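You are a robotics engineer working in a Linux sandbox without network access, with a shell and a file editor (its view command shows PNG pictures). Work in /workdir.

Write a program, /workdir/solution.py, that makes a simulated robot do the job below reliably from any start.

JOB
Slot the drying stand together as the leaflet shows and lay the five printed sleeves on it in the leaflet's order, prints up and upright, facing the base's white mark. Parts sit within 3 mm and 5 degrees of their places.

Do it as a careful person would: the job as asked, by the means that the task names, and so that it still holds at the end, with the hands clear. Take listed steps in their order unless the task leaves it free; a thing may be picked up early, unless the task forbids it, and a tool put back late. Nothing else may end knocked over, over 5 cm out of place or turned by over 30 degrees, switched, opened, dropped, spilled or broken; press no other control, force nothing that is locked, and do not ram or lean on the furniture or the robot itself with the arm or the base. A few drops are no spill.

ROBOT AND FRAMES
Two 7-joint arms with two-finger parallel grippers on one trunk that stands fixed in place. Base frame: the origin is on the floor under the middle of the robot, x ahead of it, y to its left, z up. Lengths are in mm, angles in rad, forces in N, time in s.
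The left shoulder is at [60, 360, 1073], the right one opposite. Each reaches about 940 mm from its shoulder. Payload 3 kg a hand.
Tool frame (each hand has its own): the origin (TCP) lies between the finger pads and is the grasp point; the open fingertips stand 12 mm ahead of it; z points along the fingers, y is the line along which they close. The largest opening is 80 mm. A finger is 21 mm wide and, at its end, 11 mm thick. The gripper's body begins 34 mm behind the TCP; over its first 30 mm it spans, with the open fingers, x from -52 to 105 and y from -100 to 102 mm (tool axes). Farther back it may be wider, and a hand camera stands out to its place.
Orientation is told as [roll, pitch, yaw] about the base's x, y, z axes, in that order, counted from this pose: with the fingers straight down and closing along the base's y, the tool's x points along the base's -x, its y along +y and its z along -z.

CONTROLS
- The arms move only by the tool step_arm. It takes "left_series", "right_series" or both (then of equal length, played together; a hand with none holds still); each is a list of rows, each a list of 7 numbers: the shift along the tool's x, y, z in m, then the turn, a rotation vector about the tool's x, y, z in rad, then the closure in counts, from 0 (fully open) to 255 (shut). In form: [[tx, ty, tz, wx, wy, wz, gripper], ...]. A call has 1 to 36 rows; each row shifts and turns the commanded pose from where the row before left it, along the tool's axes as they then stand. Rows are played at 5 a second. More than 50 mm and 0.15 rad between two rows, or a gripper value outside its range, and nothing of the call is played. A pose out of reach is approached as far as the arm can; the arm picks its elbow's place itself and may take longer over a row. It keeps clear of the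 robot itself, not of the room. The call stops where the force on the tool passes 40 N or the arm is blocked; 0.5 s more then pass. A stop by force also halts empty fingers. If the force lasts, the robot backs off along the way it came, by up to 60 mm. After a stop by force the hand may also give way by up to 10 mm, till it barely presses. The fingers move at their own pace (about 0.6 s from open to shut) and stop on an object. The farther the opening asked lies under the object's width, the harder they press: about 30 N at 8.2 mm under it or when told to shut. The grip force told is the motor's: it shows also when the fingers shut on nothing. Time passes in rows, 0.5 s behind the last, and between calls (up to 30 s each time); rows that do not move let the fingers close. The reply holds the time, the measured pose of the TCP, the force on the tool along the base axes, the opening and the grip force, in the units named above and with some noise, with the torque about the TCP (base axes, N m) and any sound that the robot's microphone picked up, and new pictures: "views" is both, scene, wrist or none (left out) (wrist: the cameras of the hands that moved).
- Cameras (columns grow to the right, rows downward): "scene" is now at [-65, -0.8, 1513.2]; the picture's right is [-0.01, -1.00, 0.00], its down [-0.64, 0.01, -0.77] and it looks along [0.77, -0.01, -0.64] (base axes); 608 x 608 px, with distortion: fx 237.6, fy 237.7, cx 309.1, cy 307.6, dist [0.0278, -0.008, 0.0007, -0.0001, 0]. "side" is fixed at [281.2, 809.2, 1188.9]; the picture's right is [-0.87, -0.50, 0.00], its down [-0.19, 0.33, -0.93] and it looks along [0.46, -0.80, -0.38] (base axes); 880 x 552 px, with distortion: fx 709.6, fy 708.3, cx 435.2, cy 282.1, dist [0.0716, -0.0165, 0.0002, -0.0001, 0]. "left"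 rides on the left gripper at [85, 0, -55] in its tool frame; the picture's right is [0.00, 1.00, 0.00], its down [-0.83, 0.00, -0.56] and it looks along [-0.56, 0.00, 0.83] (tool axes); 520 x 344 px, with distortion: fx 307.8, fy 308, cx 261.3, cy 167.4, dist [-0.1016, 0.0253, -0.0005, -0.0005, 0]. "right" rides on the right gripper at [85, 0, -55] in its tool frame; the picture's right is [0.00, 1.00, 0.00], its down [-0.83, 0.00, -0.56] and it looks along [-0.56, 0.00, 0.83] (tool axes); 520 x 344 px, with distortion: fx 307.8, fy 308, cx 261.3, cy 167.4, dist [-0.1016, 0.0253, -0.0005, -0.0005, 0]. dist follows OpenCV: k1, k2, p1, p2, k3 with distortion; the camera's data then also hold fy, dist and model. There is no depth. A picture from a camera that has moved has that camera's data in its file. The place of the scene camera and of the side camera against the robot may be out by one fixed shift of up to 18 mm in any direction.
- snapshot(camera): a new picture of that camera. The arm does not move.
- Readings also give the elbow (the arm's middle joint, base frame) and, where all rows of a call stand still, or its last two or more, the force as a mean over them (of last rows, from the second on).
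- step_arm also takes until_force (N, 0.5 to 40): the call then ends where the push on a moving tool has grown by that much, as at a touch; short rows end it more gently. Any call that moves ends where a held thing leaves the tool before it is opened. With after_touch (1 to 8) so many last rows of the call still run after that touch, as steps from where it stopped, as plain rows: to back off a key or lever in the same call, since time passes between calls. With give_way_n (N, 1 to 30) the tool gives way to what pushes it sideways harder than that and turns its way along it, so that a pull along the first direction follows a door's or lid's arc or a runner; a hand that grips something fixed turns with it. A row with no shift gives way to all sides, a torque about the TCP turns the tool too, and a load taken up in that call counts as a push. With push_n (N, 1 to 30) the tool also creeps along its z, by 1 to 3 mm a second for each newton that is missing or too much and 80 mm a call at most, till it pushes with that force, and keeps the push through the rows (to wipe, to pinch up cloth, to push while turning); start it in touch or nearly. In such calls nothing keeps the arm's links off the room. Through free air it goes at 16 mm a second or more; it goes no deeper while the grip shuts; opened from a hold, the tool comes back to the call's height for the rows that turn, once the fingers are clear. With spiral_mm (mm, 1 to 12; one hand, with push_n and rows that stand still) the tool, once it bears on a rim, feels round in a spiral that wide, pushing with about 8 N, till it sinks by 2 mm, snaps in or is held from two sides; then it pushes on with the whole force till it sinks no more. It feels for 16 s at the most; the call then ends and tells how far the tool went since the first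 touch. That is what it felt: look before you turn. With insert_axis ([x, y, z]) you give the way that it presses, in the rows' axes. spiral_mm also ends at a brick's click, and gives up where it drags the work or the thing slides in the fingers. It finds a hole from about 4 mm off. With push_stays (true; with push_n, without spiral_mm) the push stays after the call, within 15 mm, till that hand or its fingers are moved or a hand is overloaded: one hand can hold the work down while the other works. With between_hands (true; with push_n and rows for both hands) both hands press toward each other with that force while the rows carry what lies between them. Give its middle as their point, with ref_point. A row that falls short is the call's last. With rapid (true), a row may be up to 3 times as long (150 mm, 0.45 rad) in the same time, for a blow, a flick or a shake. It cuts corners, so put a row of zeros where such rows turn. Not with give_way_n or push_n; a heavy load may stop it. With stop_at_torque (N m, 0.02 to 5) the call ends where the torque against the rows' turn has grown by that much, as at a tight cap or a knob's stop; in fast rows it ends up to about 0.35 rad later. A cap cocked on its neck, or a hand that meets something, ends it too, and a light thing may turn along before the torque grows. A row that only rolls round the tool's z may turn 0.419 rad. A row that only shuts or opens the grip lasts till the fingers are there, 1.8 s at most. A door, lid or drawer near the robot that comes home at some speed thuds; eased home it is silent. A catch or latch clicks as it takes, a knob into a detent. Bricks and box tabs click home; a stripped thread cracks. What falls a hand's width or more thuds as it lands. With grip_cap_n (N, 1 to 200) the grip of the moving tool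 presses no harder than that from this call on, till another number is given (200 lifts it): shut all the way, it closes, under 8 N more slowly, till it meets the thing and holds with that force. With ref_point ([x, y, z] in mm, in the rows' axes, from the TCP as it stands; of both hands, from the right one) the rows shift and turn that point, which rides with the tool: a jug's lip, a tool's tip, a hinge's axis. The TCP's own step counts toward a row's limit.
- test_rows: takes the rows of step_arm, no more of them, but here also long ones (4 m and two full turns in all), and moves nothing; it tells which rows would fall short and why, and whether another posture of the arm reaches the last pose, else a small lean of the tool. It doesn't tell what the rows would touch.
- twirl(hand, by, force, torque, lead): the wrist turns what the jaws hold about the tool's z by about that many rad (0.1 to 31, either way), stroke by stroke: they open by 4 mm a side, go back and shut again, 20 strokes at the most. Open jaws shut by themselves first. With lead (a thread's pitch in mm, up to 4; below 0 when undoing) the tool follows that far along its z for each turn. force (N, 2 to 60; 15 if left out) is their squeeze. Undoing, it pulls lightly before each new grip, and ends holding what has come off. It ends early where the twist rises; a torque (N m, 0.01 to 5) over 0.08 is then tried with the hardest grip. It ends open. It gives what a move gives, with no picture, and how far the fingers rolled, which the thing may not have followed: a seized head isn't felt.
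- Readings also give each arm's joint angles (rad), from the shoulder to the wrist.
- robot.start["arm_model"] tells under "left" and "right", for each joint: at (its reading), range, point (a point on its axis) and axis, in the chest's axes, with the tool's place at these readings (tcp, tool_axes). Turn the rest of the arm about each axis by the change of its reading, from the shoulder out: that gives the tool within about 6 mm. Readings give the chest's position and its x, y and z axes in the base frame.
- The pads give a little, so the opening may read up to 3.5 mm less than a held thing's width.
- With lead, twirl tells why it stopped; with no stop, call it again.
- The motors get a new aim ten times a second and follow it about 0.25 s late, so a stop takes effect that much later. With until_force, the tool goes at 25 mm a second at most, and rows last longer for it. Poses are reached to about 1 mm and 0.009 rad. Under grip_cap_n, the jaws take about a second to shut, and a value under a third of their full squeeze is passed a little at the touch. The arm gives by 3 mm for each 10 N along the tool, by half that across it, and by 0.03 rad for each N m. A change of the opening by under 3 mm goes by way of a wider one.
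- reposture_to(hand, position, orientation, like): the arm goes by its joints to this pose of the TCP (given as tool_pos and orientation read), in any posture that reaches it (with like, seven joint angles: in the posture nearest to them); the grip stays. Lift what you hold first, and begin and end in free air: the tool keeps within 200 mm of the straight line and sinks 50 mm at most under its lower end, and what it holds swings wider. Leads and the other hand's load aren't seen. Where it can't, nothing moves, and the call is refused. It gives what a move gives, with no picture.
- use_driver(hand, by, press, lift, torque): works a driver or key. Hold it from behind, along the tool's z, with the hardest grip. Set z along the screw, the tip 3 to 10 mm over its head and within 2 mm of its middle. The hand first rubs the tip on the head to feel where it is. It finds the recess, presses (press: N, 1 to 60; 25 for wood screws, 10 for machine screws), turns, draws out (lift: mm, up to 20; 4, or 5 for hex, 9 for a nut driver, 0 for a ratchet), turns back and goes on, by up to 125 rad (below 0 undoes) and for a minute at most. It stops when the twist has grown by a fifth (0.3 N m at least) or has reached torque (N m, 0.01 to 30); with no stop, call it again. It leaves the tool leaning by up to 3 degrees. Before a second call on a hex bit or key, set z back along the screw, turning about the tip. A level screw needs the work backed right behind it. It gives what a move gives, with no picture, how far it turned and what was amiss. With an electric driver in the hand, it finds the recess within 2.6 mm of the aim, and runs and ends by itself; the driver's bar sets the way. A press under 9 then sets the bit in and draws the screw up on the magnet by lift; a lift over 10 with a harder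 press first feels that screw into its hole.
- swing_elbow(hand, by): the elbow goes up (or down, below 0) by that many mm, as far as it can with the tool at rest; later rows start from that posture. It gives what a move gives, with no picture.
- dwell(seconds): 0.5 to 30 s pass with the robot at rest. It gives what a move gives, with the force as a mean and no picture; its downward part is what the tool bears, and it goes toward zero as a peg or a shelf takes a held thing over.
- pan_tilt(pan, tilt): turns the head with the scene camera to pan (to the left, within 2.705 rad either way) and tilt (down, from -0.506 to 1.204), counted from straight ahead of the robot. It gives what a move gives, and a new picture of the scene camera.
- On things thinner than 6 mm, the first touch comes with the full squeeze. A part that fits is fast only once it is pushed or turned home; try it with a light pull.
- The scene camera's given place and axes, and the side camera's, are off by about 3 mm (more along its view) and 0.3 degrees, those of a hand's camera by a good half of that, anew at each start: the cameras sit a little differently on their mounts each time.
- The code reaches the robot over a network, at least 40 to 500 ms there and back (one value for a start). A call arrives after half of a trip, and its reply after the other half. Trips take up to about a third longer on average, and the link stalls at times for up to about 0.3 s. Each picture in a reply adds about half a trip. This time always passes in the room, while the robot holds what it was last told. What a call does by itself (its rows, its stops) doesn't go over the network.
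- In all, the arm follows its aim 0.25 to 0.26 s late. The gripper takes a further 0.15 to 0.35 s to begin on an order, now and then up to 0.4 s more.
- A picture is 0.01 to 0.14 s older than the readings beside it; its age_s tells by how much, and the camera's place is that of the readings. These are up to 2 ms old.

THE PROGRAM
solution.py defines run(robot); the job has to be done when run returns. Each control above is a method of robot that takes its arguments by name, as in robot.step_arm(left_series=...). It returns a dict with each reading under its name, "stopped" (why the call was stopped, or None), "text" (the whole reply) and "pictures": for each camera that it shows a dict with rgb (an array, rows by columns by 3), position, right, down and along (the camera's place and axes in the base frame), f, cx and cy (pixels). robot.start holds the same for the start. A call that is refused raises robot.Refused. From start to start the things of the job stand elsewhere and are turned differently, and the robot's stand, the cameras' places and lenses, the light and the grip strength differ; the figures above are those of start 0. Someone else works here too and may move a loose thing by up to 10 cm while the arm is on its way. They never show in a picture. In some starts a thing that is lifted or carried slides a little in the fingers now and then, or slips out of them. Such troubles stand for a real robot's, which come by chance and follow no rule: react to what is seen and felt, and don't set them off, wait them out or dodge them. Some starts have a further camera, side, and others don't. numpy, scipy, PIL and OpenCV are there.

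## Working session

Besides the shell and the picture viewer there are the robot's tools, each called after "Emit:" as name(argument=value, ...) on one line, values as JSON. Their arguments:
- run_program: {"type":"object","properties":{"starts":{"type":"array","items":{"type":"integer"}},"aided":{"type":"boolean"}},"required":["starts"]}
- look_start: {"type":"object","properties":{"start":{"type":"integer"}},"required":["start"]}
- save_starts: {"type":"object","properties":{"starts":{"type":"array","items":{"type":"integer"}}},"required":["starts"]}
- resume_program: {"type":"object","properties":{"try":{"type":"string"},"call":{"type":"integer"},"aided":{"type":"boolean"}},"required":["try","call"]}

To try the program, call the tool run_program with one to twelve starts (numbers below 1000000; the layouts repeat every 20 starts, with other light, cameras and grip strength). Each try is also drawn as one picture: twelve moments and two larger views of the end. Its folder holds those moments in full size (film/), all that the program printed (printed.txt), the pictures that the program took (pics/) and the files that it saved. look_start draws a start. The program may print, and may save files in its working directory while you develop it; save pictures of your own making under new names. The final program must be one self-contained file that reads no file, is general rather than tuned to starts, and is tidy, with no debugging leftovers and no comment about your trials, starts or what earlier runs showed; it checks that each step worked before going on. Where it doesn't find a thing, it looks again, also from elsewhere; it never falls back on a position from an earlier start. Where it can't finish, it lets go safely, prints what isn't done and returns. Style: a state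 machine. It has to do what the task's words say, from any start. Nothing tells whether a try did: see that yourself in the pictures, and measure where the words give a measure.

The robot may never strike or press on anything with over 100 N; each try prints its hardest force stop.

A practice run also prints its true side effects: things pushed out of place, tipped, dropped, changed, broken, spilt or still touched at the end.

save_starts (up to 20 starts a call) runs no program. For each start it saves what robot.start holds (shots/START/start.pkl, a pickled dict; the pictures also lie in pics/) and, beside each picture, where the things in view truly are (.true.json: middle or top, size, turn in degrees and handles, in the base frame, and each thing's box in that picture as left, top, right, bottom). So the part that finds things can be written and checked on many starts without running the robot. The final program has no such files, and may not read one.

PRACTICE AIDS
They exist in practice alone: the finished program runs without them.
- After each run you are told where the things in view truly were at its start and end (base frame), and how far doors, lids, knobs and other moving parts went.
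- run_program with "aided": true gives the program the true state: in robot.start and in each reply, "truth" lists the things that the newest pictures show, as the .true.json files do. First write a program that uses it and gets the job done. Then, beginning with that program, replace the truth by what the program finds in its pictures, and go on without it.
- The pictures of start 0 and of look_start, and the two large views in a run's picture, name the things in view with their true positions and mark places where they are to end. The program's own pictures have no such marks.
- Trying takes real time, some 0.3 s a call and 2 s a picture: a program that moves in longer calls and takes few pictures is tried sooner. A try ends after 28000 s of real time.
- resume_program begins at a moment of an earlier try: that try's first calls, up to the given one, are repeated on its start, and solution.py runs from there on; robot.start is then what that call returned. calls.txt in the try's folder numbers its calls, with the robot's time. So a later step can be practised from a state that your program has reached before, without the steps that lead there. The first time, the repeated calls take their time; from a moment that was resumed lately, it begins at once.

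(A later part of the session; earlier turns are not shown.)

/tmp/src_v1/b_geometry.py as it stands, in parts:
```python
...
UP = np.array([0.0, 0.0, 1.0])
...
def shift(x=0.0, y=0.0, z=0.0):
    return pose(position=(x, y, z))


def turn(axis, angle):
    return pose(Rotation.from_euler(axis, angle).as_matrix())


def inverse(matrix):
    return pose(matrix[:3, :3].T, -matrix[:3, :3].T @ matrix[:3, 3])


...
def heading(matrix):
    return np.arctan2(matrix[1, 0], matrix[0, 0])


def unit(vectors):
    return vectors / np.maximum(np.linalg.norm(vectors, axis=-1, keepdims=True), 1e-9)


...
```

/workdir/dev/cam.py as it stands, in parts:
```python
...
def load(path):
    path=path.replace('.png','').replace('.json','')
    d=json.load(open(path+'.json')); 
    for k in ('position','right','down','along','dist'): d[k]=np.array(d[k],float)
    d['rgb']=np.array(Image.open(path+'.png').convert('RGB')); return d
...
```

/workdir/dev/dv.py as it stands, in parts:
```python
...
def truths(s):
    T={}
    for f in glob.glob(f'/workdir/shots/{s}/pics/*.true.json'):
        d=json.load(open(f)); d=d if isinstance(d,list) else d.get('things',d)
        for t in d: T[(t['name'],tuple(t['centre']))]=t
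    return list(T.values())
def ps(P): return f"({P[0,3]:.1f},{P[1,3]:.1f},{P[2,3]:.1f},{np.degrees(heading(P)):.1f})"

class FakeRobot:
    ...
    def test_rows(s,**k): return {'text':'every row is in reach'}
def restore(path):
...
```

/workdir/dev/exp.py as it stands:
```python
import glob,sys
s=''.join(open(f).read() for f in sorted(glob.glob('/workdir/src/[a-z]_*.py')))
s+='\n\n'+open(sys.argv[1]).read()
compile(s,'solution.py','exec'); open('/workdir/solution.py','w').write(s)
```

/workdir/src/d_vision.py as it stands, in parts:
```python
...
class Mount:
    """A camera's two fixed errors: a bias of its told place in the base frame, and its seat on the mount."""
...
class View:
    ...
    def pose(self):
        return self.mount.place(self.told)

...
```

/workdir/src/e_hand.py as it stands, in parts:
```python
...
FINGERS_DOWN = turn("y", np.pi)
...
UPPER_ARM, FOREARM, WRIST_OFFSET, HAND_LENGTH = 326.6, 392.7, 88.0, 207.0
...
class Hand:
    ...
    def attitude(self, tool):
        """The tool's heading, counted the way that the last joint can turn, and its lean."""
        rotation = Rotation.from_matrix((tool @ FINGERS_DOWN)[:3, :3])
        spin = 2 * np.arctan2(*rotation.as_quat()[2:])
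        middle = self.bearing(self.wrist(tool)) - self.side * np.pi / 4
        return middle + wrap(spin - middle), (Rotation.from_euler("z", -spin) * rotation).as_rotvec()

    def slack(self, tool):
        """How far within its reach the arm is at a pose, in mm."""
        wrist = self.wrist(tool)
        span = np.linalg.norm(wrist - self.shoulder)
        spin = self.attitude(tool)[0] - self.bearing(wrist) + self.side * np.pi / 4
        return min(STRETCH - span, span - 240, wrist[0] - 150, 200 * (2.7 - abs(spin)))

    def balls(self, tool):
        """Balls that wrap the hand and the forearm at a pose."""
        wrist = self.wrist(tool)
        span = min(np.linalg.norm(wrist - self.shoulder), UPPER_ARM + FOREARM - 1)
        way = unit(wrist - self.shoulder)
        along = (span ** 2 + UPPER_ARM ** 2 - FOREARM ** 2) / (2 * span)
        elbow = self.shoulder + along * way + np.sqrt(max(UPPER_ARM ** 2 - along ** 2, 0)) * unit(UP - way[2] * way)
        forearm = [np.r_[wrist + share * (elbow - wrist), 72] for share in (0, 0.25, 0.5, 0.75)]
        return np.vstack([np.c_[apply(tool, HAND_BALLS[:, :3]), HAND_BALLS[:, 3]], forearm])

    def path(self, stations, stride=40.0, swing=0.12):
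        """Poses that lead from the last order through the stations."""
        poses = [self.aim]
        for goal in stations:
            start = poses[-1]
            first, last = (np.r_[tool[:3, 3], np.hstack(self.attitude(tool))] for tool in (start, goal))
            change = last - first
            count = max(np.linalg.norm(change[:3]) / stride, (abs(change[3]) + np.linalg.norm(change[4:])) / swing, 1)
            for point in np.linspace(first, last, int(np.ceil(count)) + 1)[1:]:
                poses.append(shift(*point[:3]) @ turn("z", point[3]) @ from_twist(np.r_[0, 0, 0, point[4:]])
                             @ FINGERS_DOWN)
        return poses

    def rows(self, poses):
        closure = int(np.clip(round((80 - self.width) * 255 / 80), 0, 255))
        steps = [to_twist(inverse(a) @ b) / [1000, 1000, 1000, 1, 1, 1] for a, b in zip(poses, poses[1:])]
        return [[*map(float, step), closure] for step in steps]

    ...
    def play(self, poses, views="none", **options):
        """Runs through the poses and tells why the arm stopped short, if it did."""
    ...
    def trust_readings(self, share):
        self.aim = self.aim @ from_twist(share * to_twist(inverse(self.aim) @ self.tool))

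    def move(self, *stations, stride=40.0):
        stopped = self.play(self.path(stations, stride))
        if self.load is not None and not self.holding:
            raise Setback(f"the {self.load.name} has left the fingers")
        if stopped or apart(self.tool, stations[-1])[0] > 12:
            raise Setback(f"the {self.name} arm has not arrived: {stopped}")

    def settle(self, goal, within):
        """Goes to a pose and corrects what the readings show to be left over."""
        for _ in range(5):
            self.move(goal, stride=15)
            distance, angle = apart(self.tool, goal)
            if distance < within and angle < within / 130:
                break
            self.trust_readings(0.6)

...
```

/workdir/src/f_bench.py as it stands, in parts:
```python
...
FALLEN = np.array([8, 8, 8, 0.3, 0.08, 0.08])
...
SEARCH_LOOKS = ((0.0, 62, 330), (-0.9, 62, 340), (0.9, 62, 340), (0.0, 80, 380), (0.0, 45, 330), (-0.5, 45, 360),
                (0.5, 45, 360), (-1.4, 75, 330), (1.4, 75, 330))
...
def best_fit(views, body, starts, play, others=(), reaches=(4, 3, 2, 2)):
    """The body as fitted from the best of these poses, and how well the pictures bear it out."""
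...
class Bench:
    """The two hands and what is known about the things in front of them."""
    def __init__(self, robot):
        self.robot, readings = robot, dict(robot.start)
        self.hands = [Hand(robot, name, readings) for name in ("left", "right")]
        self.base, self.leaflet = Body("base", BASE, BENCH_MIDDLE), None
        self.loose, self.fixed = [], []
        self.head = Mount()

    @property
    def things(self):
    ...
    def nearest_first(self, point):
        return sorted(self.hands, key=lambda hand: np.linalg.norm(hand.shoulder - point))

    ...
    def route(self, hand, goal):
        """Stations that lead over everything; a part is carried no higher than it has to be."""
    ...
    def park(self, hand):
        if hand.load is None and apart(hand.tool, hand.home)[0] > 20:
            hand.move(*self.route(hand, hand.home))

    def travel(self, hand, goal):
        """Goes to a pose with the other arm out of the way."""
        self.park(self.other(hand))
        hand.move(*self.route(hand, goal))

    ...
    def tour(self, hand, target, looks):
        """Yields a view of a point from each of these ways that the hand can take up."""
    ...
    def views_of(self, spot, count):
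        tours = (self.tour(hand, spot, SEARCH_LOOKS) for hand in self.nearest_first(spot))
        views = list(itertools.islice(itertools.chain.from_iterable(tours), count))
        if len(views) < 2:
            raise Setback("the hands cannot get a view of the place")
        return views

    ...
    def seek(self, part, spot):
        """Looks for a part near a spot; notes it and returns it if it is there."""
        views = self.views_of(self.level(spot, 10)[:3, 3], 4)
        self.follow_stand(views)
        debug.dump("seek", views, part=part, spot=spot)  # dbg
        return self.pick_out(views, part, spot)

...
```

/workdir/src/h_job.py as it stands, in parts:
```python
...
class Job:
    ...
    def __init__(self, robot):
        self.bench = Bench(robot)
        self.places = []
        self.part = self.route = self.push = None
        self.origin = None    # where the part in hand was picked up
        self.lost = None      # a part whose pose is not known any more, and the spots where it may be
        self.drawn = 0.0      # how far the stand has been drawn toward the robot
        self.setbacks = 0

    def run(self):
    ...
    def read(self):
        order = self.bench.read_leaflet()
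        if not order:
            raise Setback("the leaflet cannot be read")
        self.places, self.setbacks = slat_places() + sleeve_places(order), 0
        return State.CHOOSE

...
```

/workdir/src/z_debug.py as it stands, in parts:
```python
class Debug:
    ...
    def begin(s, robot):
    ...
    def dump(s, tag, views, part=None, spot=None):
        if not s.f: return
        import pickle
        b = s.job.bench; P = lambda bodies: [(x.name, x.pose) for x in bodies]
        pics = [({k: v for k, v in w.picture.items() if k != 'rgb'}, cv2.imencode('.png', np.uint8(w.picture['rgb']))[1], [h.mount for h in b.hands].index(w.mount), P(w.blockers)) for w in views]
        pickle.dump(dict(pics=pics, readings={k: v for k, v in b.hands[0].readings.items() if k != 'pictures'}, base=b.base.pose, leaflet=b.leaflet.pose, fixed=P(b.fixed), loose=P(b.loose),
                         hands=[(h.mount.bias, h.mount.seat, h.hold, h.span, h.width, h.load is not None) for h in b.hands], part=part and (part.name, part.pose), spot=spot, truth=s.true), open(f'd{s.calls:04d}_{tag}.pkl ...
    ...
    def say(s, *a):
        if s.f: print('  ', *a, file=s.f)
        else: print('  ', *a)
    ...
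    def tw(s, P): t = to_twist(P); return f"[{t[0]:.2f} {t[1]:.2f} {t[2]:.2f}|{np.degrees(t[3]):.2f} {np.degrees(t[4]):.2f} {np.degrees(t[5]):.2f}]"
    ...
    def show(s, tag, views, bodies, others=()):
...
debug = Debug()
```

View /workdir/runs/013_start21/film.png

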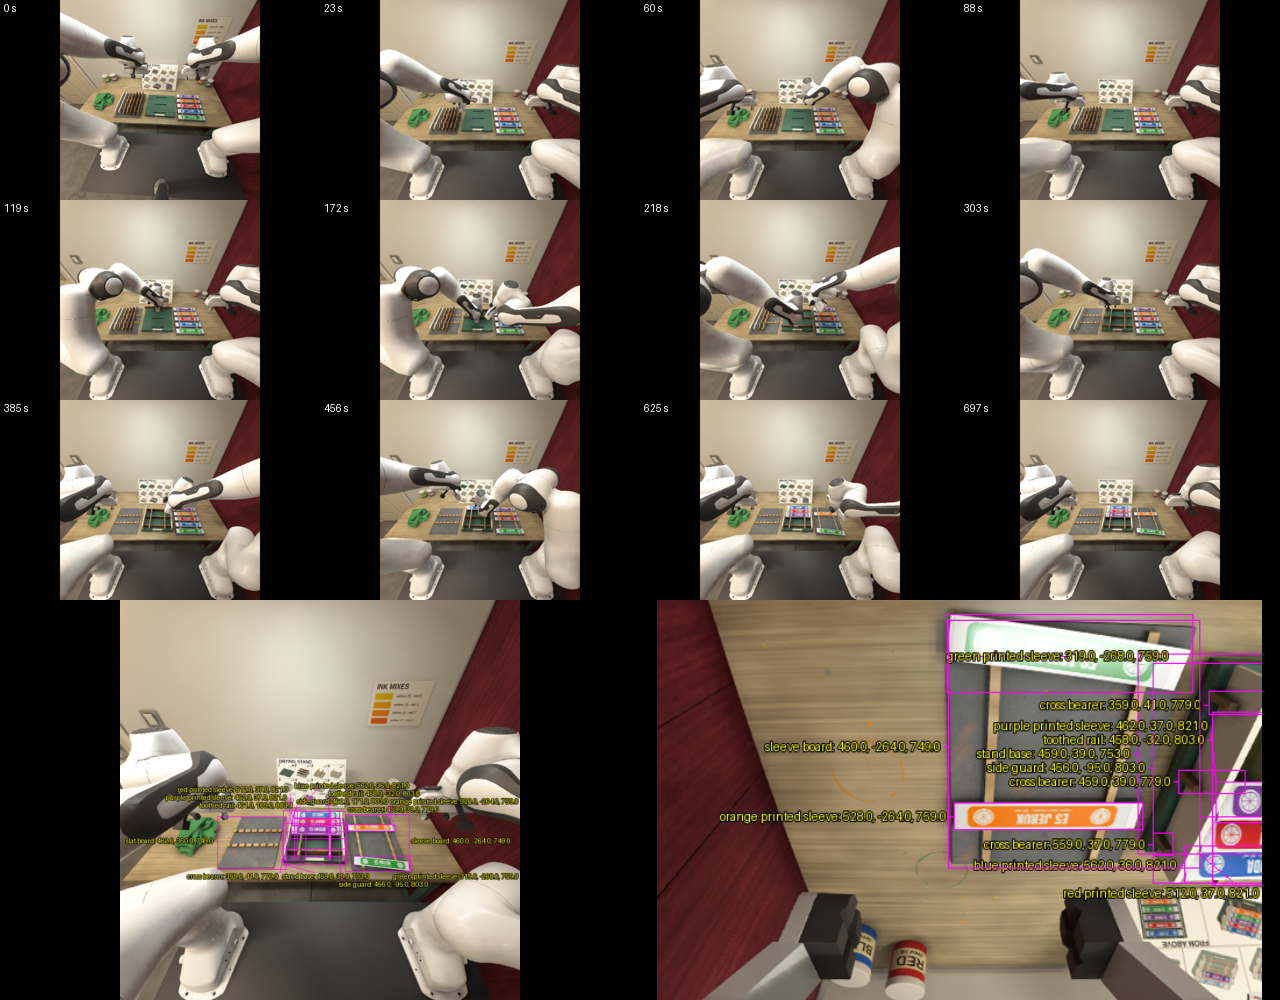

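```bash
cd /workdir && python3 - <<'EOF'
import pickle, numpy as np
np.set_printoptions(suppress=True,precision=3,linewidth=200)
s=pickle.load(open('shots/1/start.pkl','rb'))
print([k for k in s])
import json
for h in('left','right'):
    m=s['arm_model'][h]
    print(h, m.keys() if isinstance(m,dict) else type(m))
    print(json.dumps(m))
print(s['arm_model'].keys())
EOF
head -c 1200 runs/013_start21/calls.txt; python3 - <<'EOF'
import sys; sys.path.insert(0,'/workdir/dev')
from dv import *
for s in range(20):
    T=truths(s); g=lambda n:[t for t in T if n in t['name']]
    b=g('stand base')[0]; sl=g('printed'); r=g('slat board'); 
    print(s,b['centre'][:2],b['yaw'],'rack',r and r[0]['centre'][:2],'sleeves x',min(t['centre'][0] for t in sl),max(t['centre'][0] for t in sl),'y',sl[0]['centre'][1],sl[0]['yaw'],[(t['name'],t['centre']) for t in T if not any(k in t['name'] for k in('base','printed','board','bearer','rail','guard','leaflet'))])
EOF
```

```text
['stopped', 'text', 't', 'left_tool_pos', 'left_orientation', 'left_force', 'left_torque', 'left_opening', 'left_gripper_force', 'left_joint angles', 'left_elbow', 'right_tool_pos', 'right_orientation', 'right_force', 'right_torque', 'right_opening', 'right_gripper_force', 'right_joint angles', 'right_elbow', 'chest position', 'chest axes', 'head pan, tilt', 'pictures', 'arm_model']
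left dict_keys(['at', 'range', 'point', 'axis', 'slides', 'tcp', 'tool_axes'])
{"at": [0.01868, -0.10769, -0.00785, 2.25601, -0.00105, 0.99327, 0.01152], "range": [[-2.86234, 2.86234], [-1.72788, 1.72788], [-2.86234, 2.86234], [0.10472, 3.03687], [-2.86234, 2.86234], [-0.57596, 3.12414], [-3.64774, 2.07694]], "point": [[60.0, 360.0, 0.0], [60.0, 360.0, 0.0], [26.1, 360.6, 314.2], [108.1, 359.8, 323.0], [474.8, 355.6, 182.5], [474.8, 355.6, 182.5], [562.8, 354.6, 75.5]], "axis": [[0.0, 0.0, -1.0], [0.0187, 0.9998, 0.0], [0.1074, -0.002, -0.9942], [0.0109, 0.9999, -0.0008], [-0.8378, 0.0096, 0.5459], [0.0114, 0.9999, 0.0], [0.0, 0.0, 1.0]], "slides": [false, false, false, false, false, false, false], "tcp": [562.8, 354.6, -24.5], "tool_axes": [[-1.0, -0.0001, 0.0], [-0.0001, 1.0, 0.0], [0.0, 0.0, -1.0]]}
right dict_keys(['at', 'range', 'point', 'axis', 'slides', 'tcp', 'tool_axes'])
{"at": [0.28449, -0.15289, 0.10524, 2.46371, 0.02164, 0.83008, 0.37385], "range": [[-2.86234, 2.86234], [-1.72788, 1.72788], [-2.86234, 2.86234], [0.10472, 3.03687], [-2.86234, 2.86234], [-0.57596, 3.12414], [-3.64774, 2.07694]], "point": [[60.0, -360.0, 0.0], [60.0, -360.0, 0.0], [13.8, -373.5, 312.3], [89.2, -342.4, 324.8], [404.2, -216.9, 126.5], [404.2, -216.9, 126.5], [486.1, -184.8, 19.5]], "axis": [[0.0, 0.0, 1.0], [-0.2807, 0.9598, 0.0], [-0.1461, -0.0427, 0.9883], [-0.3787, 0.9254, -0.016], [0.687, 0.2695, -0.6748], [-0.3652, 0.9309, 0.0], [-0.0001, 0.0, -1.0]], "slides": [false, false, false, false, false, false, false], "tcp": [486.1, -184.8, -80.5], "tool_axes": [[-1.0, 0.0, 0.0001], [0.0, 1.0, 0.0], [-0.0001, 0.0, -1.0]]}
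dict_keys(['left', 'right'])
1 2.0 s step_arm
2 4.1 s step_arm
3 5.3 s pan_tilt
4 9.8 s step_arm
5 10.6 s step_arm
6 12.4 s step_arm
7 13.2 s step_arm
8 16.2 s step_arm
9 17.0 s step_arm
10 20.0 s step_arm
11 20.8 s step_arm
12 22.5 s step_arm
13 23.3 s step_arm
14 28.8 s step_arm
15 29.5 s step_arm
16 32.5 s step_arm
17 35.3 s step_arm
18 36.1 s step_arm
19 38.0 s step_arm
20 38.7 s step_arm
21 41.8 s step_arm
22 42.6 s step_arm
23 45.7 s step_arm
24 46.5 s step_arm
25 48.3 s step_arm
26 49.0 s step_arm
27 54.5 s step_arm
28 55.3 s step_arm
29 60.1 s step_arm
30 60.9 s step_arm
31 64.3 s step_arm
32 65.3 s pan_tilt
33 69.8 s step_arm
34 70.5 s step_arm
35 72.8 s step_arm
36 73.5 s step_arm
37 77.4 s step_arm
38 78.2 s step_arm
39 88.1 s step_arm
40 88.9 s step_arm
41 91.1 s step_arm
42 91.9 s step_arm
43 95.7 s step_arm
44 96.6 s step_arm
45 105.1 s test_rows
46 108.0 s step_arm
47 108.8 s step_arm
48 110.1 s step_arm
49 112.5 s step_arm
50 114.1 s step_arm
51 115.5 s step_arm
52 119.4 s step_arm
53 119.7 s test_rows
54 119.8 s test_rows
55 122.3 s step_arm
56 123.1 s step_arm
57 124.0 s step_arm
58 127.5 s step_arm
59 128.3 s step_arm
60 130.5 s step_arm
61 132.3 s step_arm
62 133.5 s step_arm
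63 135.2 s ste0 [730.0, -9.0] -4.0 rack [762.0, 310.0] sleeves x 639.0 910.0 y -330.0 -93.0 []
1 [459.0, 39.0] -91.0 rack [462.0, 360.0] sleeves x 324.0 596.0 y -264.0 -90.0 []
2 [503.0, 105.0] -90.0 rack [523.0, 409.0] sleeves x 397.0 668.0 y -210.0 -95.0 []
3 [598.0, -50.0] -91.0 rack [621.0, 260.0] sleeves x 478.0 750.0 y -378.0 -87.0 []
4 [671.0, 104.0] -88.0 rack [676.0, 405.0] sleeves x 521.0 793.0 y -235.0 -90.0 []
5 [486.0, 113.0] -90.0 rack [462.0, 410.0] sleeves x 333.0 605.0 y -221.0 -88.0 []
6 [687.0, -1.0] -92.0 rack [669.0, 313.0] sleeves x 518.0 790.0 y -339.0 -92.0 []
7 [589.0, -63.0] -91.0 rack [578.0, 262.0] sleeves x 428.0 700.0 y -363.0 -89.0 []
8 [564.0, -60.0] -93.0 rack [562.0, 260.0] sleeves x 450.0 722.0 y -372.0 -92.0 []
9 [497.0, -46.0] -86.0 rack [512.0, 260.0] sleeves x 388.0 660.0 y -387.0 -92.0 []
10 [594.0, 147.0] -92.0 rack [603.0, 458.0] sleeves x 499.0 770.0 y -181.0 -95.0 []
11 [565.0, 96.0] -86.0 rack [562.0, 410.0] sleeves x 454.0 726.0 y -210.0 -90.0 []
12 [591.0, 154.0] -90.0 rack [578.0, 456.0] sleeves x 426.0 697.0 y -162.0 -85.0 []
13 [556.0, -6.0] -86.0 rack [577.0, 306.0] sleeves x 413.0 685.0 y -323.0 -87.0 []
14 [517.0, -2.0] -93.0 rack [512.0, 310.0] sleeves x 363.0 635.0 y -340.0 -93.0 []
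15 [480.0, 60.0] -88.0 rack [462.0, 360.0] sleeves x 338.0 610.0 y -259.0 -90.0 []
16 [469.0, 64.0] -89.0 rack [462.0, 360.0] sleeves x 320.0 590.0 y -256.0 -96.0 []
17 [528.0, 101.0] -91.0 rack [512.0, 409.0] sleeves x 371.0 643.0 y -241.0 -94.0 []
18 [574.0, 60.0] 88.0 rack [612.0, 360.0] sleeves x 487.0 759.0 y -281.0 -90.0 []
19 [496.0, 104.0] -91.0 rack [512.0, 410.0] sleeves x 377.0 645.0 y -230.0 -99.0 []
```

```bash
cd /workdir && cat > /tmp/e1.py <<'EOF'
def run(robot):
    import pickle
    debug.begin(robot)
    b=Bench(robot); L=[]
    def rec(tag,h):
        r=h.readings; L.append((tag,h.name,h.tool,np.array(r[h.name+'_joint angles']),np.array(r[h.name+'_elbow']),r['t']))
    for h in b.hands: b.park(h)
    for h in b.hands:
        rec('home',h)
        s=h.side
        T=lambda x,y,z,yaw,tilt=0: shift(x,s*y,z)@turn('z',s*np.radians(yaw))@turn('y',np.radians(tilt))@FINGERS_DOWN
        goals=[T(450,360,950,0),T(450,360,950,90),T(450,360,950,-170),T(450,360,950,0),T(330,260,950,0),T(330,260,950,90),T(330,260,950,-170),T(330,260,950,-90,20),T(330,260,950,0,20),T(560,0,950,-90),T(560,0,950,30),T(560,0,950,-180),T(700,300,950,0,-25),T(450,360,950,0)]
        for mode in ('fine','whole'):
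            for k,g in enumerate(goals):
                P=h.path([g])
                if mode=='fine':
                    for i in range(0,len(P)-1,4):
                        st=h.play(P[i:i+5]); rec(f'fine{k}',h)
                        if st: print(st); break
                else:
                    st=h.play(P); rec(f'whole{k}',h)
                    if st: print(st)
        if s==1:
            for by in (-60,60):
                r=robot.swing_elbow(hand=h.name,by=by); h.readings.update(r); rec(f'swing{by}',h); print(r['text'][:200])
                h.play([h.aim]*20); rec('still',h)
                h.move(T(500,360,950,0)); rec('m1',h); h.move(T(450,360,950,0)); rec('m2',h); h.move(T(450,160,1000,0),T(450,360,950,0)); rec('m3',h)
            print(robot.test_rows(left_series=h.rows(h.path([T(330,260,950,90)],300,0.8)))['text'])
            print({k:v for k,v in robot.test_rows(left_series=h.rows(h.path([T(330,260,950,90)],300,0.8))).items() if k!='text'}.keys())
        b.park(h)
    pickle.dump((L,robot.start['arm_model'],robot.start['chest position']),open('joints.pkl','wb'))
EOF
python3 dev/exp.py /tmp/e1.py
```

```text
(no output)
```

Emit:
run_program(starts=[27], aided=true)

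```text
start 27: the program ran to its end; ended at 439 s after 194 calls; force stops 0; side effects: none; picture: runs/014_start27/film.png
truly, at the start (base frame, mm): stand base middle [589.0, -63.0, 753.0], turned -91.0 degrees; cross bearer middle [578.0, 226.0, 772.0], turned 1.0 degrees; cross bearer middle [579.0, 190.0, 772.0], turned 1.0 degrees; cross bearer middle [579.0, 154.0, 772.0], turned 1.0 degrees; toothed rail middle [577.0, 298.0, 776.0], turned 1.0 degrees; side guard middle [577.0, 370.0, 776.0], turned 1.0 degrees; toothed rail middle [578.0, 262.0, 776.0], turned 1.0 degrees; side guard middle [577.0, 334.0, 776.0], turned 1.0 degrees; orange printed sleeve middle [632.0, -363.0, 759.0], turned -89.0 degrees; green printed sleeve middle [428.0, -365.0, 759.0], turned -89.0 degrees; purple printed sleeve middle [700.0, -363.0, 759.0], turned -89.0 degrees; red printed sleeve middle [564.0, -364.0, 759.0], turned -89.0 degrees; blue printed sleeve middle [496.0, -365.0, 759.0], turned -89.0 degrees; slat board middle [578.0, 262.0, 749.0], turned -89.0 degrees; sleeve board middle [564.0, -364.0, 749.0], turned -89.0 degrees; leaflet middle [911.0, -32.0, 873.0], turned -85.0 degrees
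truly, at the end (base frame, mm): stand base middle [589.0, -63.0, 753.0], turned -91.0 degrees; cross bearer middle [578.0, 226.0, 772.0], turned 1.0 degrees; cross bearer middle [579.0, 190.0, 772.0], turned 1.0 degrees; cross bearer middle [579.0, 154.0, 772.0], turned 1.0 degrees; toothed rail middle [577.0, 298.0, 776.0], turned 1.0 degrees; side guard middle [577.0, 370.0, 776.0], turned 1.0 degrees; toothed rail middle [578.0, 262.0, 776.0], turned 1.0 degrees; side guard middle [577.0, 334.0, 776.0], turned 1.0 degrees; orange printed sleeve middle [632.0, -363.0, 759.0], turned -89.0 degrees; green printed sleeve middle [428.0, -365.0, 759.0], turned -89.0 degrees; purple printed sleeve middle [700.0, -363.0, 759.0], turned -89.0 degrees; red printed sleeve middle [564.0, -364.0, 759.0], turned -89.0 degrees; blue printed sleeve middle [496.0, -365.0, 759.0], turned -89.0 degrees; sleeve board middle [564.0, -364.0, 749.0], turned -89.0 degrees; slat board middle [578.0, 262.0, 749.0], turned -89.0 degrees
t: 207.5
left_tool_pos: [450.4, 358.4, 951.8]
left_orientation: [0.007, 0.0, -0.003]
left_force: [-0.7, 0.5, -0.3]
left_torque: [0.0, -0.02, 0.02]
left_opening: 80.0
left_gripper_force: 0.0
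left_joint
t: 220.7
left_tool_pos: [452.0, 360.9, 947.7]
left_orientation: [-0.002, 0.002, -0.003]
left_force: [-0.1, -0.1, -0.6]
left_torque: [0.01, 0.01, -0.02]
left_opening: 80.0
left_gripper_force: 0.0
left_
every row is in reach
dict_keys(['stopped', 'every row is in reach', 'truth', 'pictures'])
```

```bash
cd /workdir && python3 - <<'EOF'
import sys; sys.path.insert(0,'dev')
from dv import *
L,M,C=pickle.load(open('runs/014_start27/joints.pkl','rb'))
last=None
for i,(tag,h,T,q,e,t) in enumerate(L):
    if i+1==len(L) or L[i+1][0]!=tag or (h=='left' and tag in('fine5','fine6')): print(h[0],tag,T[:3,3].round(),round(np.degrees(heading(T@FINGERS_DOWN))),q,e.round())
EOF
```

```text
l home [ 320.  379. 1080.] 0 [ 0.031 -0.991 -0.091  2.843 -0.079  1.288  0.003] [-159.  373. 1315.]
l fine0 [450. 360. 951.] 0 [ 0.087 -0.281 -0.093  2.723 -0.04   0.698  0.03 ] [  52.  368. 1400.]
l fine1 [450. 361. 948.] 90 [-0.136 -0.274  0.14   2.724  0.054  0.691  1.532] [  60.  350. 1397.]
l fine2 [451. 360. 948.] -170 [ 0.52  -0.311 -0.552  2.716 -0.251  0.712 -2.782] [  54.  413. 1394.]
l fine3 [450. 362. 949.] 0 [ 0.084 -0.278 -0.094  2.726 -0.037  0.691  0.024] [  53.  366. 1398.]
l fine4 [330. 265. 949.] 0 [ 0.262 -0.661  0.099  3.026  0.086  0.78   0.281] [ -69.  386. 1373.]
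l fine5 [330. 260. 949.] 26 [ 0.19  -0.66   0.208  3.018  0.18   0.785  0.679] [ -70.  367. 1371.]
l fine5 [331. 258. 950.] 52 [ 0.113 -0.67   0.312  3.014  0.267  0.792  1.073] [ -80.  350. 1371.]
l fine5 [331. 257. 949.] 78 [ 0.04  -0.684  0.41   3.009  0.36   0.808  1.463] [ -84.  335. 1366.]
l fine5 [331. 256. 949.] 90 [ 0.002 -0.693  0.459  3.005  0.403  0.817  1.655] [ -83.  325. 1363.]
l fine6 [331. 256. 949.] 63 [ 0.086 -0.672  0.356  3.009  0.312  0.798  1.239] [ -77.  342. 1372.]
l fine6 [331. 255. 949.] 35 [ 0.169 -0.656  0.25   3.012  0.223  0.784  0.819] [ -71.  361. 1372.]
l fine6 [331. 257. 950.] 8 [ 0.246 -0.648  0.147  3.012  0.131  0.778  0.408] [ -64.  381. 1373.]
l fine6 [331. 257. 950.] -20 [ 0.33  -0.648  0.042  3.019  0.04   0.768 -0.009] [ -60.  400. 1374.]
l fine6 [330. 256. 950.] -47 [ 0.431 -0.649 -0.084  3.019 -0.066  0.773 -0.408] [ -52.  421. 1377.]
l fine6 [330. 256. 950.] -74 [ 0.513 -0.656 -0.187  3.016 -0.157  0.78  -0.824] [ -47.  437. 1375.]
l fine6 [331. 257. 949.] -102 [ 0.595 -0.665 -0.293  3.012 -0.248  0.791 -1.241] [ -38.  456. 1370.]
l fine6 [330. 257. 950.] -129 [ 0.675 -0.684 -0.393  3.009 -0.333  0.812 -1.651] [ -30.  475. 1368.]
l fine6 [330. 256. 950.] -156 [ 0.756 -0.703 -0.49   3.002 -0.424  0.829 -2.065] [ -22.  493. 1360.]
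l fine6 [331. 256. 950.] -170 [ 0.796 -0.719 -0.539  2.998 -0.468  0.845 -2.271] [ -20.  498. 1358.]
l fine7 [329. 256. 948.] -90 [ 0.644 -0.525 -0.138  2.908 -0.447  0.984 -0.745] [  -3.  419. 1388.]
l fine8 [330. 256. 949.] 0 [ 0.431 -0.41  -0.129  2.794  0.068  1.087  0.281] [  19.  389. 1395.]
l fine9 [561.  -2. 947.] -90 [ 0.597  0.347  0.031  1.934 -0.009  0.859 -0.941] [ 212.  253. 1342.]
l fine10 [560.  -1. 953.] 30 [ 0.834  0.344 -0.223  1.934  0.093  0.874  1.093] [ 194.  239. 1345.]
l fine11 [560.  -2. 954.] -180 [ 0.403  0.344  0.241  1.936 -0.112  0.874 -2.435] [ 221.  270. 1343.]
l fine12 [698. 300. 955.] 0 [ 0.536  0.316 -0.426  2.169  0.232  0.258 -0.047] [ 222.  301. 1350.]
l fine13 [449. 359. 950.] 0 [ 0.52  -0.323 -0.548  2.724 -0.262  0.709  0.197] [  54.  416. 1394.]
l whole0 [449. 359. 950.] 0 [ 0.52  -0.321 -0.548  2.721 -0.26   0.714  0.195] [  56.  414. 1398.]
l whole1 [450. 359. 953.] 90 [ 0.291 -0.293 -0.304  2.719 -0.136  0.71   1.677] [  52.  389. 1396.]
l whole2 [450. 360. 952.] -170 [ 1.012 -0.531 -1.066  2.686 -0.639  0.841 -2.503] [  54.  505. 1367.]
l whole3 [449. 359. 952.] 0 [ 0.492 -0.323 -0.518  2.719 -0.239  0.723  0.182] [  49.  412. 1396.]
l whole4 [334. 260. 952.] 0 [ 0.569 -0.661 -0.272  3.002 -0.234  0.799  0.517] [ -41.  449. 1369.]
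l whole5 [326. 260. 950.] 90 [ 0.23  -0.679  0.168  3.03   0.145  0.792  1.836] [ -74.  379. 1368.]
l whole6 [326. 260. 950.] -170 [ 0.756 -0.735 -0.504  3.016 -0.447  0.846 -2.295] [ -27.  498. 1359.]
l whole7 [326. 260. 950.] -90 [ 0.787 -0.557 -0.298  2.909 -0.532  1.031 -0.679] [   8.  446. 1382.]
l whole8 [326. 259. 950.] 0 [ 0.586 -0.447 -0.302  2.81  -0.016  1.089  0.349] [  19.  415. 1392.]
l whole9 [557.  -1. 951.] -90 [ 0.773  0.335 -0.154  1.95   0.065  0.862 -0.983] [ 197.  243. 1345.]
l whole10 [560.   1. 949.] 30 [ 1.031  0.374 -0.438  1.936  0.211  0.878  1.011] [ 184.  220. 1340.]
l whole11 [560.   1. 949.] -180 [ 0.56   0.34   0.068  1.939 -0.028  0.864 -2.499] [ 212.  258. 1343.]
l whole12 [698. 301. 948.] 0 [ 0.644  0.356 -0.525  2.159  0.407  0.26  -0.18 ] [ 226.  287. 1344.]
l whole13 [450. 358. 951.] 0 [ 0.702 -0.365 -0.735  2.712 -0.374  0.737  0.278] [  55.  438. 1391.]
l swing-60 [450. 358. 952.] 0 [ 1.171 -0.707 -1.213  2.66  -0.84   0.969  0.616] [  62.  558. 1334.]
l still [450. 358. 952.] 0 [ 1.169 -0.705 -1.213  2.66  -0.838  0.969  0.616] [  62.  558. 1334.]
l m1 [500. 362. 952.] 0 [ 1.361 -0.614 -1.375  2.512 -0.771  0.937  0.559] [ 105.  543. 1339.]
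l m2 [450. 360. 950.] 0 [ 1.161 -0.698 -1.215  2.667 -0.831  0.953  0.606] [  56.  553. 1336.]
l m3 [452. 362. 947.] 0 [ 1.171 -0.689 -1.234  2.66  -0.829  0.944  0.593] [  64.  557. 1334.]
l swing60 [452. 361. 948.] 0 [ 0.777 -0.372 -0.826  2.704 -0.403  0.74   0.29 ] [  58.  447. 1389.]
l still [452. 361. 948.] 0 [ 0.777 -0.372 -0.826  2.704 -0.405  0.74   0.291] [  58.  447. 1389.]
l m1 [500. 362. 945.] 0 [ 0.887 -0.19  -0.908  2.567 -0.229  0.707  0.161] [ 107.  412. 1391.]
l m2 [452. 360. 950.] 0 [ 0.761 -0.375 -0.805  2.705 -0.4    0.742  0.291] [  58.  447. 1388.]
l m3 [449. 362. 951.] 0 [ 0.749 -0.389 -0.798  2.712 -0.412  0.754  0.298] [  51.  449. 1388.]
r home [ 321. -380. 1080.] 0 [-0.026 -0.986 -0.045  2.843 -0.04   1.285 -0.04 ] [-158. -355. 1314.]
r fine0 [ 448. -359.  947.] 0 [ 0.017 -0.274 -0.016  2.731 -0.007  0.688  0.009] [  52. -362. 1401.]
r fine1 [ 451. -361.  951.] -90 [-0.202 -0.279  0.213  2.717  0.089  0.702  1.508] [  54. -340. 1402.]
r fine2 [ 450. -360.  951.] 170 [ 0.428 -0.307 -0.452  2.721 -0.208  0.705 -2.819] [  51. -403. 1397.]
r fine3 [ 452. -361.  951.] 0 [ 0.01  -0.272 -0.012  2.716 -0.003  0.7    0.003] [  50. -362. 1400.]
r fine4 [ 330. -259.  954.] 0 [ 0.22  -0.675  0.176  3.016  0.148  0.796  0.258] [ -71. -374. 1371.]
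r fine5 [ 331. -262.  948.] -90 [-0.056 -0.712  0.511  3.007  0.447  0.833  1.607] [ -88. -309. 1361.]
r fine6 [ 331. -261.  947.] 170 [ 0.73  -0.696 -0.483  3.009 -0.421  0.817 -2.325] [ -23. -488. 1362.]
r fine7 [ 331. -262.  948.] 90 [ 0.674 -0.527 -0.194  2.906 -0.476  0.997 -0.744] [   0. -429. 1386.]
r fine8 [ 331. -261.  947.] 0 [ 0.482 -0.414 -0.199  2.8    0.033  1.084  0.293] [  20. -398. 1392.]
r fine9 [561.   0. 947.] 90 [ 0.646  0.344 -0.024  1.939  0.016  0.86  -0.962] [ 208. -252. 1342.]
r fine10 [561.  -2. 949.] -30 [ 0.927  0.356 -0.328  1.939  0.152  0.871  1.049] [ 189. -228. 1342.]
r fine11 [561.  -2. 948.] 180 [ 0.435  0.346  0.197  1.941 -0.087  0.862 -2.456] [ 220. -264. 1344.]
r fine12 [ 699. -304.  949.] 0 [ 0.55   0.337 -0.442  2.166  0.288  0.243 -0.094] [ 227. -302. 1347.]
r fine13 [ 448. -359.  952.] 0 [ 0.579 -0.344 -0.611  2.723 -0.295  0.724  0.227] [  50. -425. 1394.]
r whole0 [ 451. -360.  949.] 0 [ 0.585 -0.323 -0.618  2.712 -0.29   0.719  0.211] [  55. -419. 1393.]
r whole1 [ 451. -363.  948.] -90 [ 0.347 -0.283 -0.374  2.717 -0.159  0.702  1.679] [  56. -392. 1394.]
r whole2 [ 450. -362.  948.] 170 [ 1.075 -0.574 -1.138  2.677 -0.703  0.871 -2.459] [  58. -523. 1360.]
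r whole3 [ 451. -361.  948.] 0 [ 0.574 -0.318 -0.611  2.712 -0.279  0.717  0.201] [  58. -416. 1393.]
r whole4 [ 331. -264.  950.] 0 [ 0.611 -0.684 -0.337  3.014 -0.298  0.808  0.553] [ -37. -463. 1370.]
r whole5 [ 330. -259.  949.] -90 [ 0.335 -0.648  0.03   3.019  0.03   0.775  1.911] [ -56. -398. 1376.]
r whole6 [ 330. -258.  949.] 170 [ 1.101 -0.899 -0.901  2.964 -0.798  1.018 -2.037] [  18. -580. 1311.]
r whole7 [ 330. -258.  949.] 90 [ 0.937 -0.569 -0.463  2.887 -0.613  1.07  -0.621] [  26. -470. 1379.]
r whole8 [ 330. -258.  948.] 0 [ 0.752 -0.452 -0.478  2.794 -0.089  1.093  0.41 ] [  33. -438. 1389.]
r whole9 [561.   0. 950.] 90 [ 0.913  0.36  -0.312  1.929  0.148  0.878 -1.042] [ 192. -232. 1340.]
r whole10 [560.  -0. 950.] -30 [ 1.216  0.41  -0.637  1.939  0.309  0.883  0.948] [ 170. -203. 1334.]
r whole11 [559.   1. 948.] -180 [ 0.688  0.34  -0.065  1.943  0.028  0.859 -2.539] [ 206. -248. 1346.]
r whole12 [ 699. -300.  949.] 0 [ 0.792  0.393 -0.668  2.143  0.565  0.29  -0.298] [ 223. -268. 1338.]
r whole13 [ 451. -360.  948.] 0 [ 0.869 -0.422 -0.923  2.705 -0.501  0.756  0.37 ] [  56. -468. 1381.]
```

```bash
cd /workdir && ls runs/013_start20/*seek* runs/012_start28 | head -50; sed -n '/^FIND guard/,$p' runs/013_start20/log.txt | grep -v '^     #\|best_fit' | cut -c1-220 | head -40
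```

```text
runs/013_start20/d0152_seek.jpg
runs/013_start20/d0152_seek.pkl
runs/013_start20/d0165_seek.jpg
runs/013_start20/d0165_seek.pkl
runs/013_start20/d0178_seek.jpg
runs/013_start20/d0178_seek.pkl
runs/013_start20/d0191_seek.pkl
runs/013_start20/d0212_seek.pkl
runs/013_start20/d0239_seek.pkl
runs/013_start20/d0266_seek.jpg
runs/013_start20/d0266_seek.pkl
runs/013_start20/d0279_seek.jpg
runs/013_start20/d0279_seek.pkl
runs/013_start20/d0292_seek.jpg
runs/013_start20/d0292_seek.pkl
runs/013_start20/d0305_seek.jpg
runs/013_start20/d0305_seek.pkl
runs/013_start20/d0386_seek.jpg
runs/013_start20/d0386_seek.pkl
runs/013_start20/d0399_seek.jpg
runs/013_start20/d0399_seek.pkl
runs/013_start20/d0412_seek.jpg
runs/013_start20/d0412_seek.pkl
runs/013_start20/d0425_seek.jpg
runs/013_start20/d0425_seek.pkl
runs/013_start20/d0438_seek.jpg
runs/013_start20/d0438_seek.pkl
runs/013_start20/d0451_seek.jpg
runs/013_start20/d0451_seek.pkl
runs/013_start20/d0464_seek.pkl
runs/013_start20/d0495_seek.pkl
runs/013_start20/d0528_seek.pkl
runs/013_start20/d0561_seek.pkl
runs/013_start20/d0594_seek.pkl

runs/012_start28:
calls.txt
film
film.png
printed.txt
solution.py
FIND guard call=378 t=1110.0 wall=3692
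   stand (745.0,-14.9,767.5|-13.8,0.0) 0.77
   sought guard (751.2,417.7,748.2|0.2,0.3) 0.89
   truth sought side guard [751.0, 418.0, 776.0] 0.0 0 mine [751.2 417.8 776.2] (751.2,417.7,748.2|0.2,0.3)
CHOOSE guard call=386 t=1126.2 wall=3717
PLAN guard call=386 t=1126.2 wall=3717
SHOVE guard call=387 t=1126.2 wall=3733
   shove left guard [-30.   -0.1  -0. ] (751.2,417.8,816.7|124.8,180.0)
     NEW 390 side guard [728.0, 417.0, 776.0] 0.0 0
FIND guard call=391 t=1152.8 wall=3742
   stand (745.1,-14.8,767.5|-13.8,0.0) 0.74
   sought guard (728.5,416.9,748.0|0.2,0.3) 0.89
   truth sought side guard [728.0, 417.0, 776.0] 0.0 0 mine [728.5 417.  776. ] (728.5,416.9,748.0|0.2,0.3)
CHOOSE guard call=399 t=1168.7 wall=3766
PLAN guard call=399 t=1168.7 wall=3766
SHOVE guard call=400 t=1168.7 wall=3787
   shove left guard [-30.   -0.1  -0. ] (728.5,417.0,816.5|124.9,180.0)
     NEW 403 side guard [723.0, 417.0, 776.0] 0.0 0
FIND guard call=404 t=1195.3 wall=3798
   stand (744.8,-15.0,767.5|-13.9,0.0) 0.74
   sought guard (722.7,416.7,748.2|0.2,0.3) 0.85
   truth sought side guard [722.0, 417.0, 776.0] 0.0 0 mine [722.7 416.8 776.2] (722.7,416.7,748.2|0.2,0.3)
CHOOSE guard call=412 t=1211.5 wall=3825
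PLAN guard call=412 t=1211.5 wall=3825
SHOVE guard call=413 t=1211.5 wall=3844
   shove left guard [-30.   -0.1  -0. ] (722.7,416.8,816.7|124.9,180.0)
     NEW 416 side guard [699.0, 418.0, 776.0] 0.0 0
FIND guard call=417 t=1238.6 wall=3855
   stand (744.5,-14.9,767.5|-13.9,0.0) 0.74
   sought guard (699.2,417.1,748.4|0.2,0.3) 0.89
   truth sought side guard [699.0, 418.0, 776.0] 0.0 0 mine [699.2 417.3 776.4] (699.2,417.1,748.4|0.2,0.3)
CHOOSE guard call=425 t=1254.5 wall=3884
PLAN guard call=425 t=1254.5 wall=3884
SHOVE guard call=426 t=1254.5 wall=3905
   shove left guard [-50.   -0.2  -0. ] (699.2,417.3,816.9|125.1,180.0)
     NEW 429 side guard [656.0, 418.0, 776.0] 0.0 0
FIND guard call=430 t=1283.8 wall=3917
   stand (745.0,-15.0,767.5|-13.9,0.0) 0.72
   sought guard (655.7,417.3,748.1|0.3,0.2) 0.9
   truth sought side guard [655.0, 418.0, 776.0] 0.0 0 mine [655.7 417.4 776.1] (655.7,417.3,748.1|0.3,0.2)
```

```bash
cd /workdir && python3 - <<'EOF'
import sys; sys.path.insert(0,'dev')
from dv import *
f=sorted(glob.glob('runs/013_start20/*seek.pkl'))[3]; print(f)
b,views,part,D=restore(f)
print(part.name,ps(part.pose),D['spot'],[(t['name'],t['centre'],t['yaw'],t.get('tilt')) for t in D['truth'] if 'rail' in t['name']])
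found,share=best_fit(views,part,[part.pose@shift(x) for x in range(-20,21,10)],FALLEN,b.things,reaches=(6,5,4,3,3,2,2))
debug.show('x',views,[found],b.things)
EOF
```

```text
runs/013_start20/d0191_seek.pkl
rail (695.6,346.6,749.1,0.0) [695.586 342.06  776.46 ] [('toothed rail', [707.0, 343.0, 776.0], 0.0, 10), ('toothed rail', [669.0, -2.0, 803.0], 81.0, 0)]
     best_fit rail 5 [('(707.5,346.7,749.1|0.0,9.4)', np.float64(0.85)), ('(707.5,346.7,749.0|0.0,9.4)', np.float64(0.85)), ('(706.1,346.8,748.3|0.0,9.3)', np.float64(0.64))]
```

View /workdir/dev/m.png

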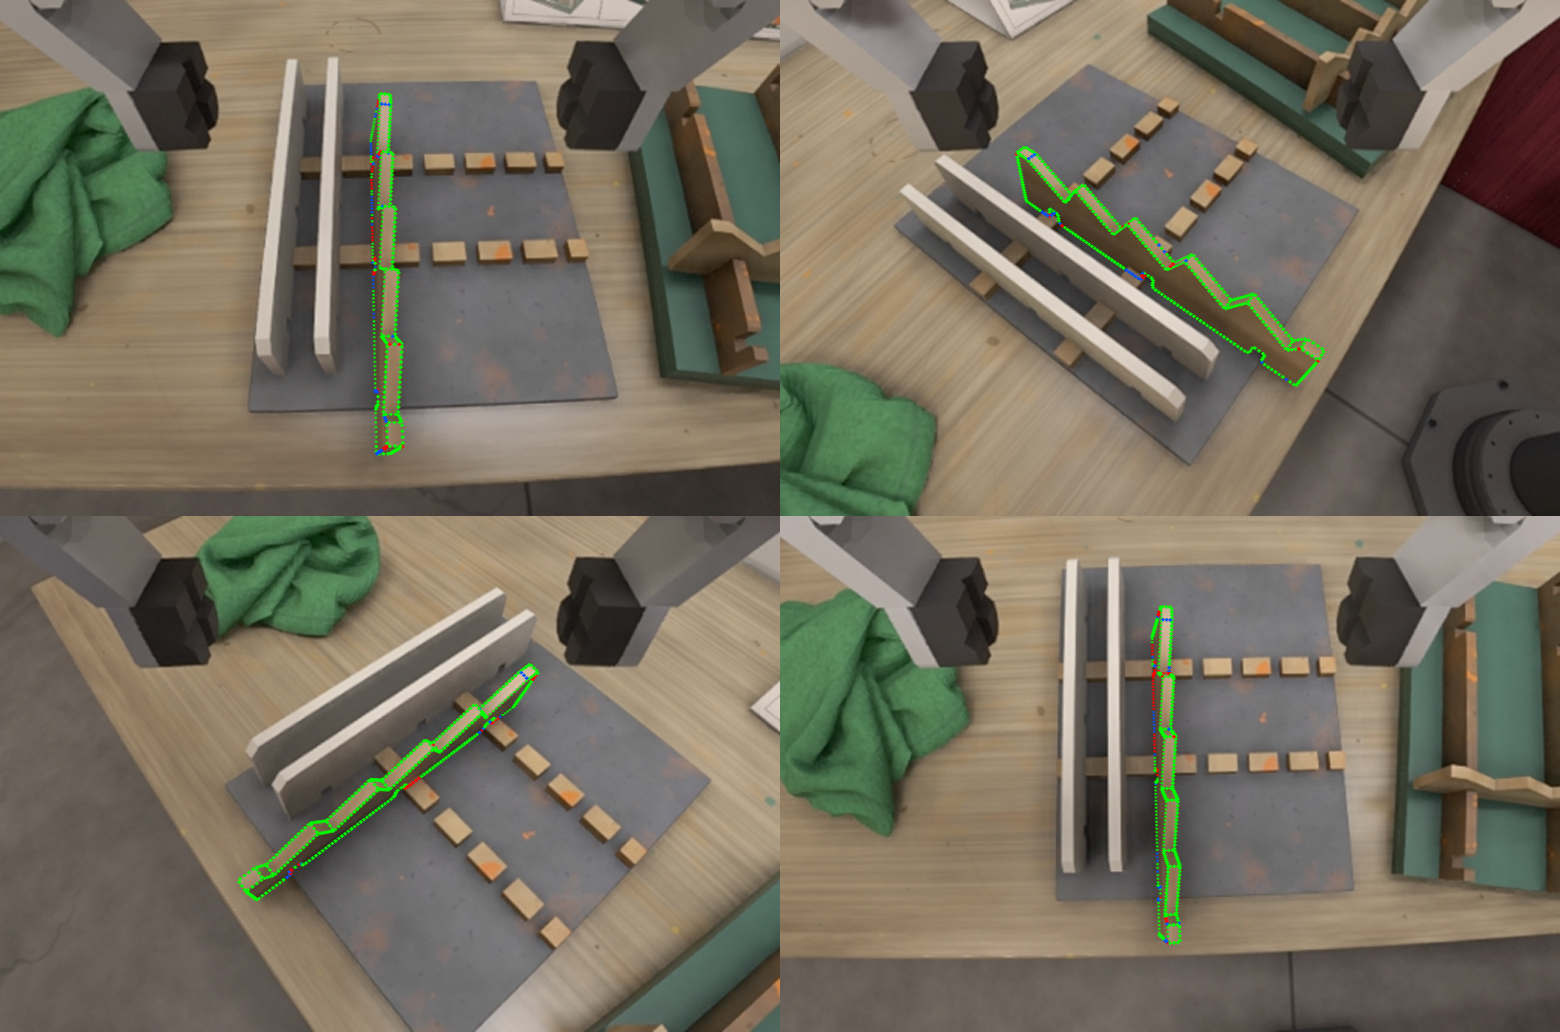

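```bash
cd /workdir && cp -r src /tmp/src_v2 && python3 - <<'EOF'
import sys; sys.path.insert(0,'dev'); from ed import *
sub('e_hand.py',
'span - 240,','span - 222,',
'''    def balls(self, tool):
        """Balls that wrap the hand and the forearm at a pose."""
        wrist = self.wrist(tool)
        span = min(np.linalg.norm(wrist - self.shoulder), UPPER_ARM + FOREARM - 1)
        way = unit(wrist - self.shoulder)
        along = (span ** 2 + UPPER_ARM ** 2 - FOREARM ** 2) / (2 * span)
        elbow = self.shoulder + along * way + np.sqrt(max(UPPER_ARM ** 2 - along ** 2, 0)) * unit(UP - way[2] * way)
        forearm = [np.r_[wrist + share * (elbow - wrist), 72] for share in (0, 0.25, 0.5, 0.75)]
''','''    def elbow(self, wrist):
        """The highest place of the elbow."""
        span = min(np.linalg.norm(wrist - self.shoulder), UPPER_ARM + FOREARM - 1)
        way = unit(wrist - self.shoulder)
        along = (span ** 2 + UPPER_ARM ** 2 - FOREARM ** 2) / (2 * span)
        return self.shoulder + along * way + np.sqrt(max(UPPER_ARM ** 2 - along ** 2, 0)) * unit(UP - way[2] * way)

    def balls(self, tool):
        """Balls that wrap the hand and the forearm at a pose."""
        wrist = self.wrist(tool)
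        forearm = np.c_[np.linspace(wrist, self.elbow(wrist), 5), np.full(5, 72)]
''',
'''    def settle(self, goal, within):''','''    def fly(self, stations):
        """A long move through free air.  Turns of the hand swing the elbow aside, so it is raised again on the way."""
        poses = self.path(stations)
        legs = np.cumsum(np.abs(np.diff([self.attitude(tool)[0] for tool in poses]))) // 1.0
        for leg in np.unique(legs):
            self.move(*itertools.compress(poses[1:], legs == leg), stride=45)
            elbow = np.array(self.readings[self.name + "_elbow"])
            if np.linalg.norm(elbow - self.elbow(self.wrist(self.tool))) > (25 if abs(elbow[1]) > 400 else 60):
                self.readings.update(self.robot.swing_elbow(hand=self.name, by=150))
                debug.say("  swing", elbow, self.readings[self.name + "_elbow"], self.elbow(self.wrist(self.tool)).round(), debug.tw(inverse(self.aim) @ self.tool), self.readings["t"])  # dbg
                self.trust_readings(1.0)

    def settle(self, goal, within):''',
'stride=40.0, swing=0.12):','stride=40.0, swing=0.13):',
'poses = self.path(stations)\n        legs','poses = self.path(stations, 40.0, 0.12)\n        legs')
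sub('f_bench.py',
'hand.move(*self.route(hand, hand.home))','hand.fly(self.route(hand, hand.home))',
'hand.move(*self.route(hand, goal))','hand.fly(self.route(hand, goal))',
'''        self.head = Mount()
''','''        self.head = Mount()
        self.setbacks = 0     # since the last part went into its place; they vary the next attempt
''',
'''        tours = (self.tour(hand, spot, SEARCH_LOOKS) for hand in self.nearest_first(spot))''',
'''        looks = np.roll(SEARCH_LOOKS, -2 * max(self.setbacks - 1, 0), axis=0)
        tours = (self.tour(hand, spot, looks) for hand in self.nearest_first(spot))''')
import re
p='src/h_job.py'; s=open(p).read()
s=s.replace('''        self.drawn = 0.0      # how far the stand has been drawn toward the robot
        self.setbacks = 0
''','''        self.drawn = 0.0      # how far the stand has been drawn toward the robot
        self.to_draw = 0.0
''').replace('self.setbacks','self.bench.setbacks')
open(p,'w').write(s)
EOF
grep -n "setbacks" src/h_job.py
```

```text
29:                self.bench.setbacks += 1
30:                state = State.DONE if state is State.LEAVE else State.RECOVER if self.bench.setbacks < PATIENCE else State.LEAVE
68:        self.places, self.bench.setbacks = slat_places() + sleeve_places(order), 0
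76:                part.pose, place.part, self.bench.setbacks = place.nearest_pose(bench.base, part), part, 0
94:        for spot in bench.hints(name, bench.overview(*HEAD_LOOKS[self.bench.setbacks % len(HEAD_LOOKS)])):
105:        bench, vary = self.bench, 8 * self.bench.setbacks
110:            if self.push and self.bench.setbacks < 4:
134:        self.bench.setbacks += 1
142:        return State.FIND if self.bench.setbacks < PATIENCE else State.LEAVE
183:        for tool in plan_watch(bench, hand, tools)[self.bench.setbacks:]:
```

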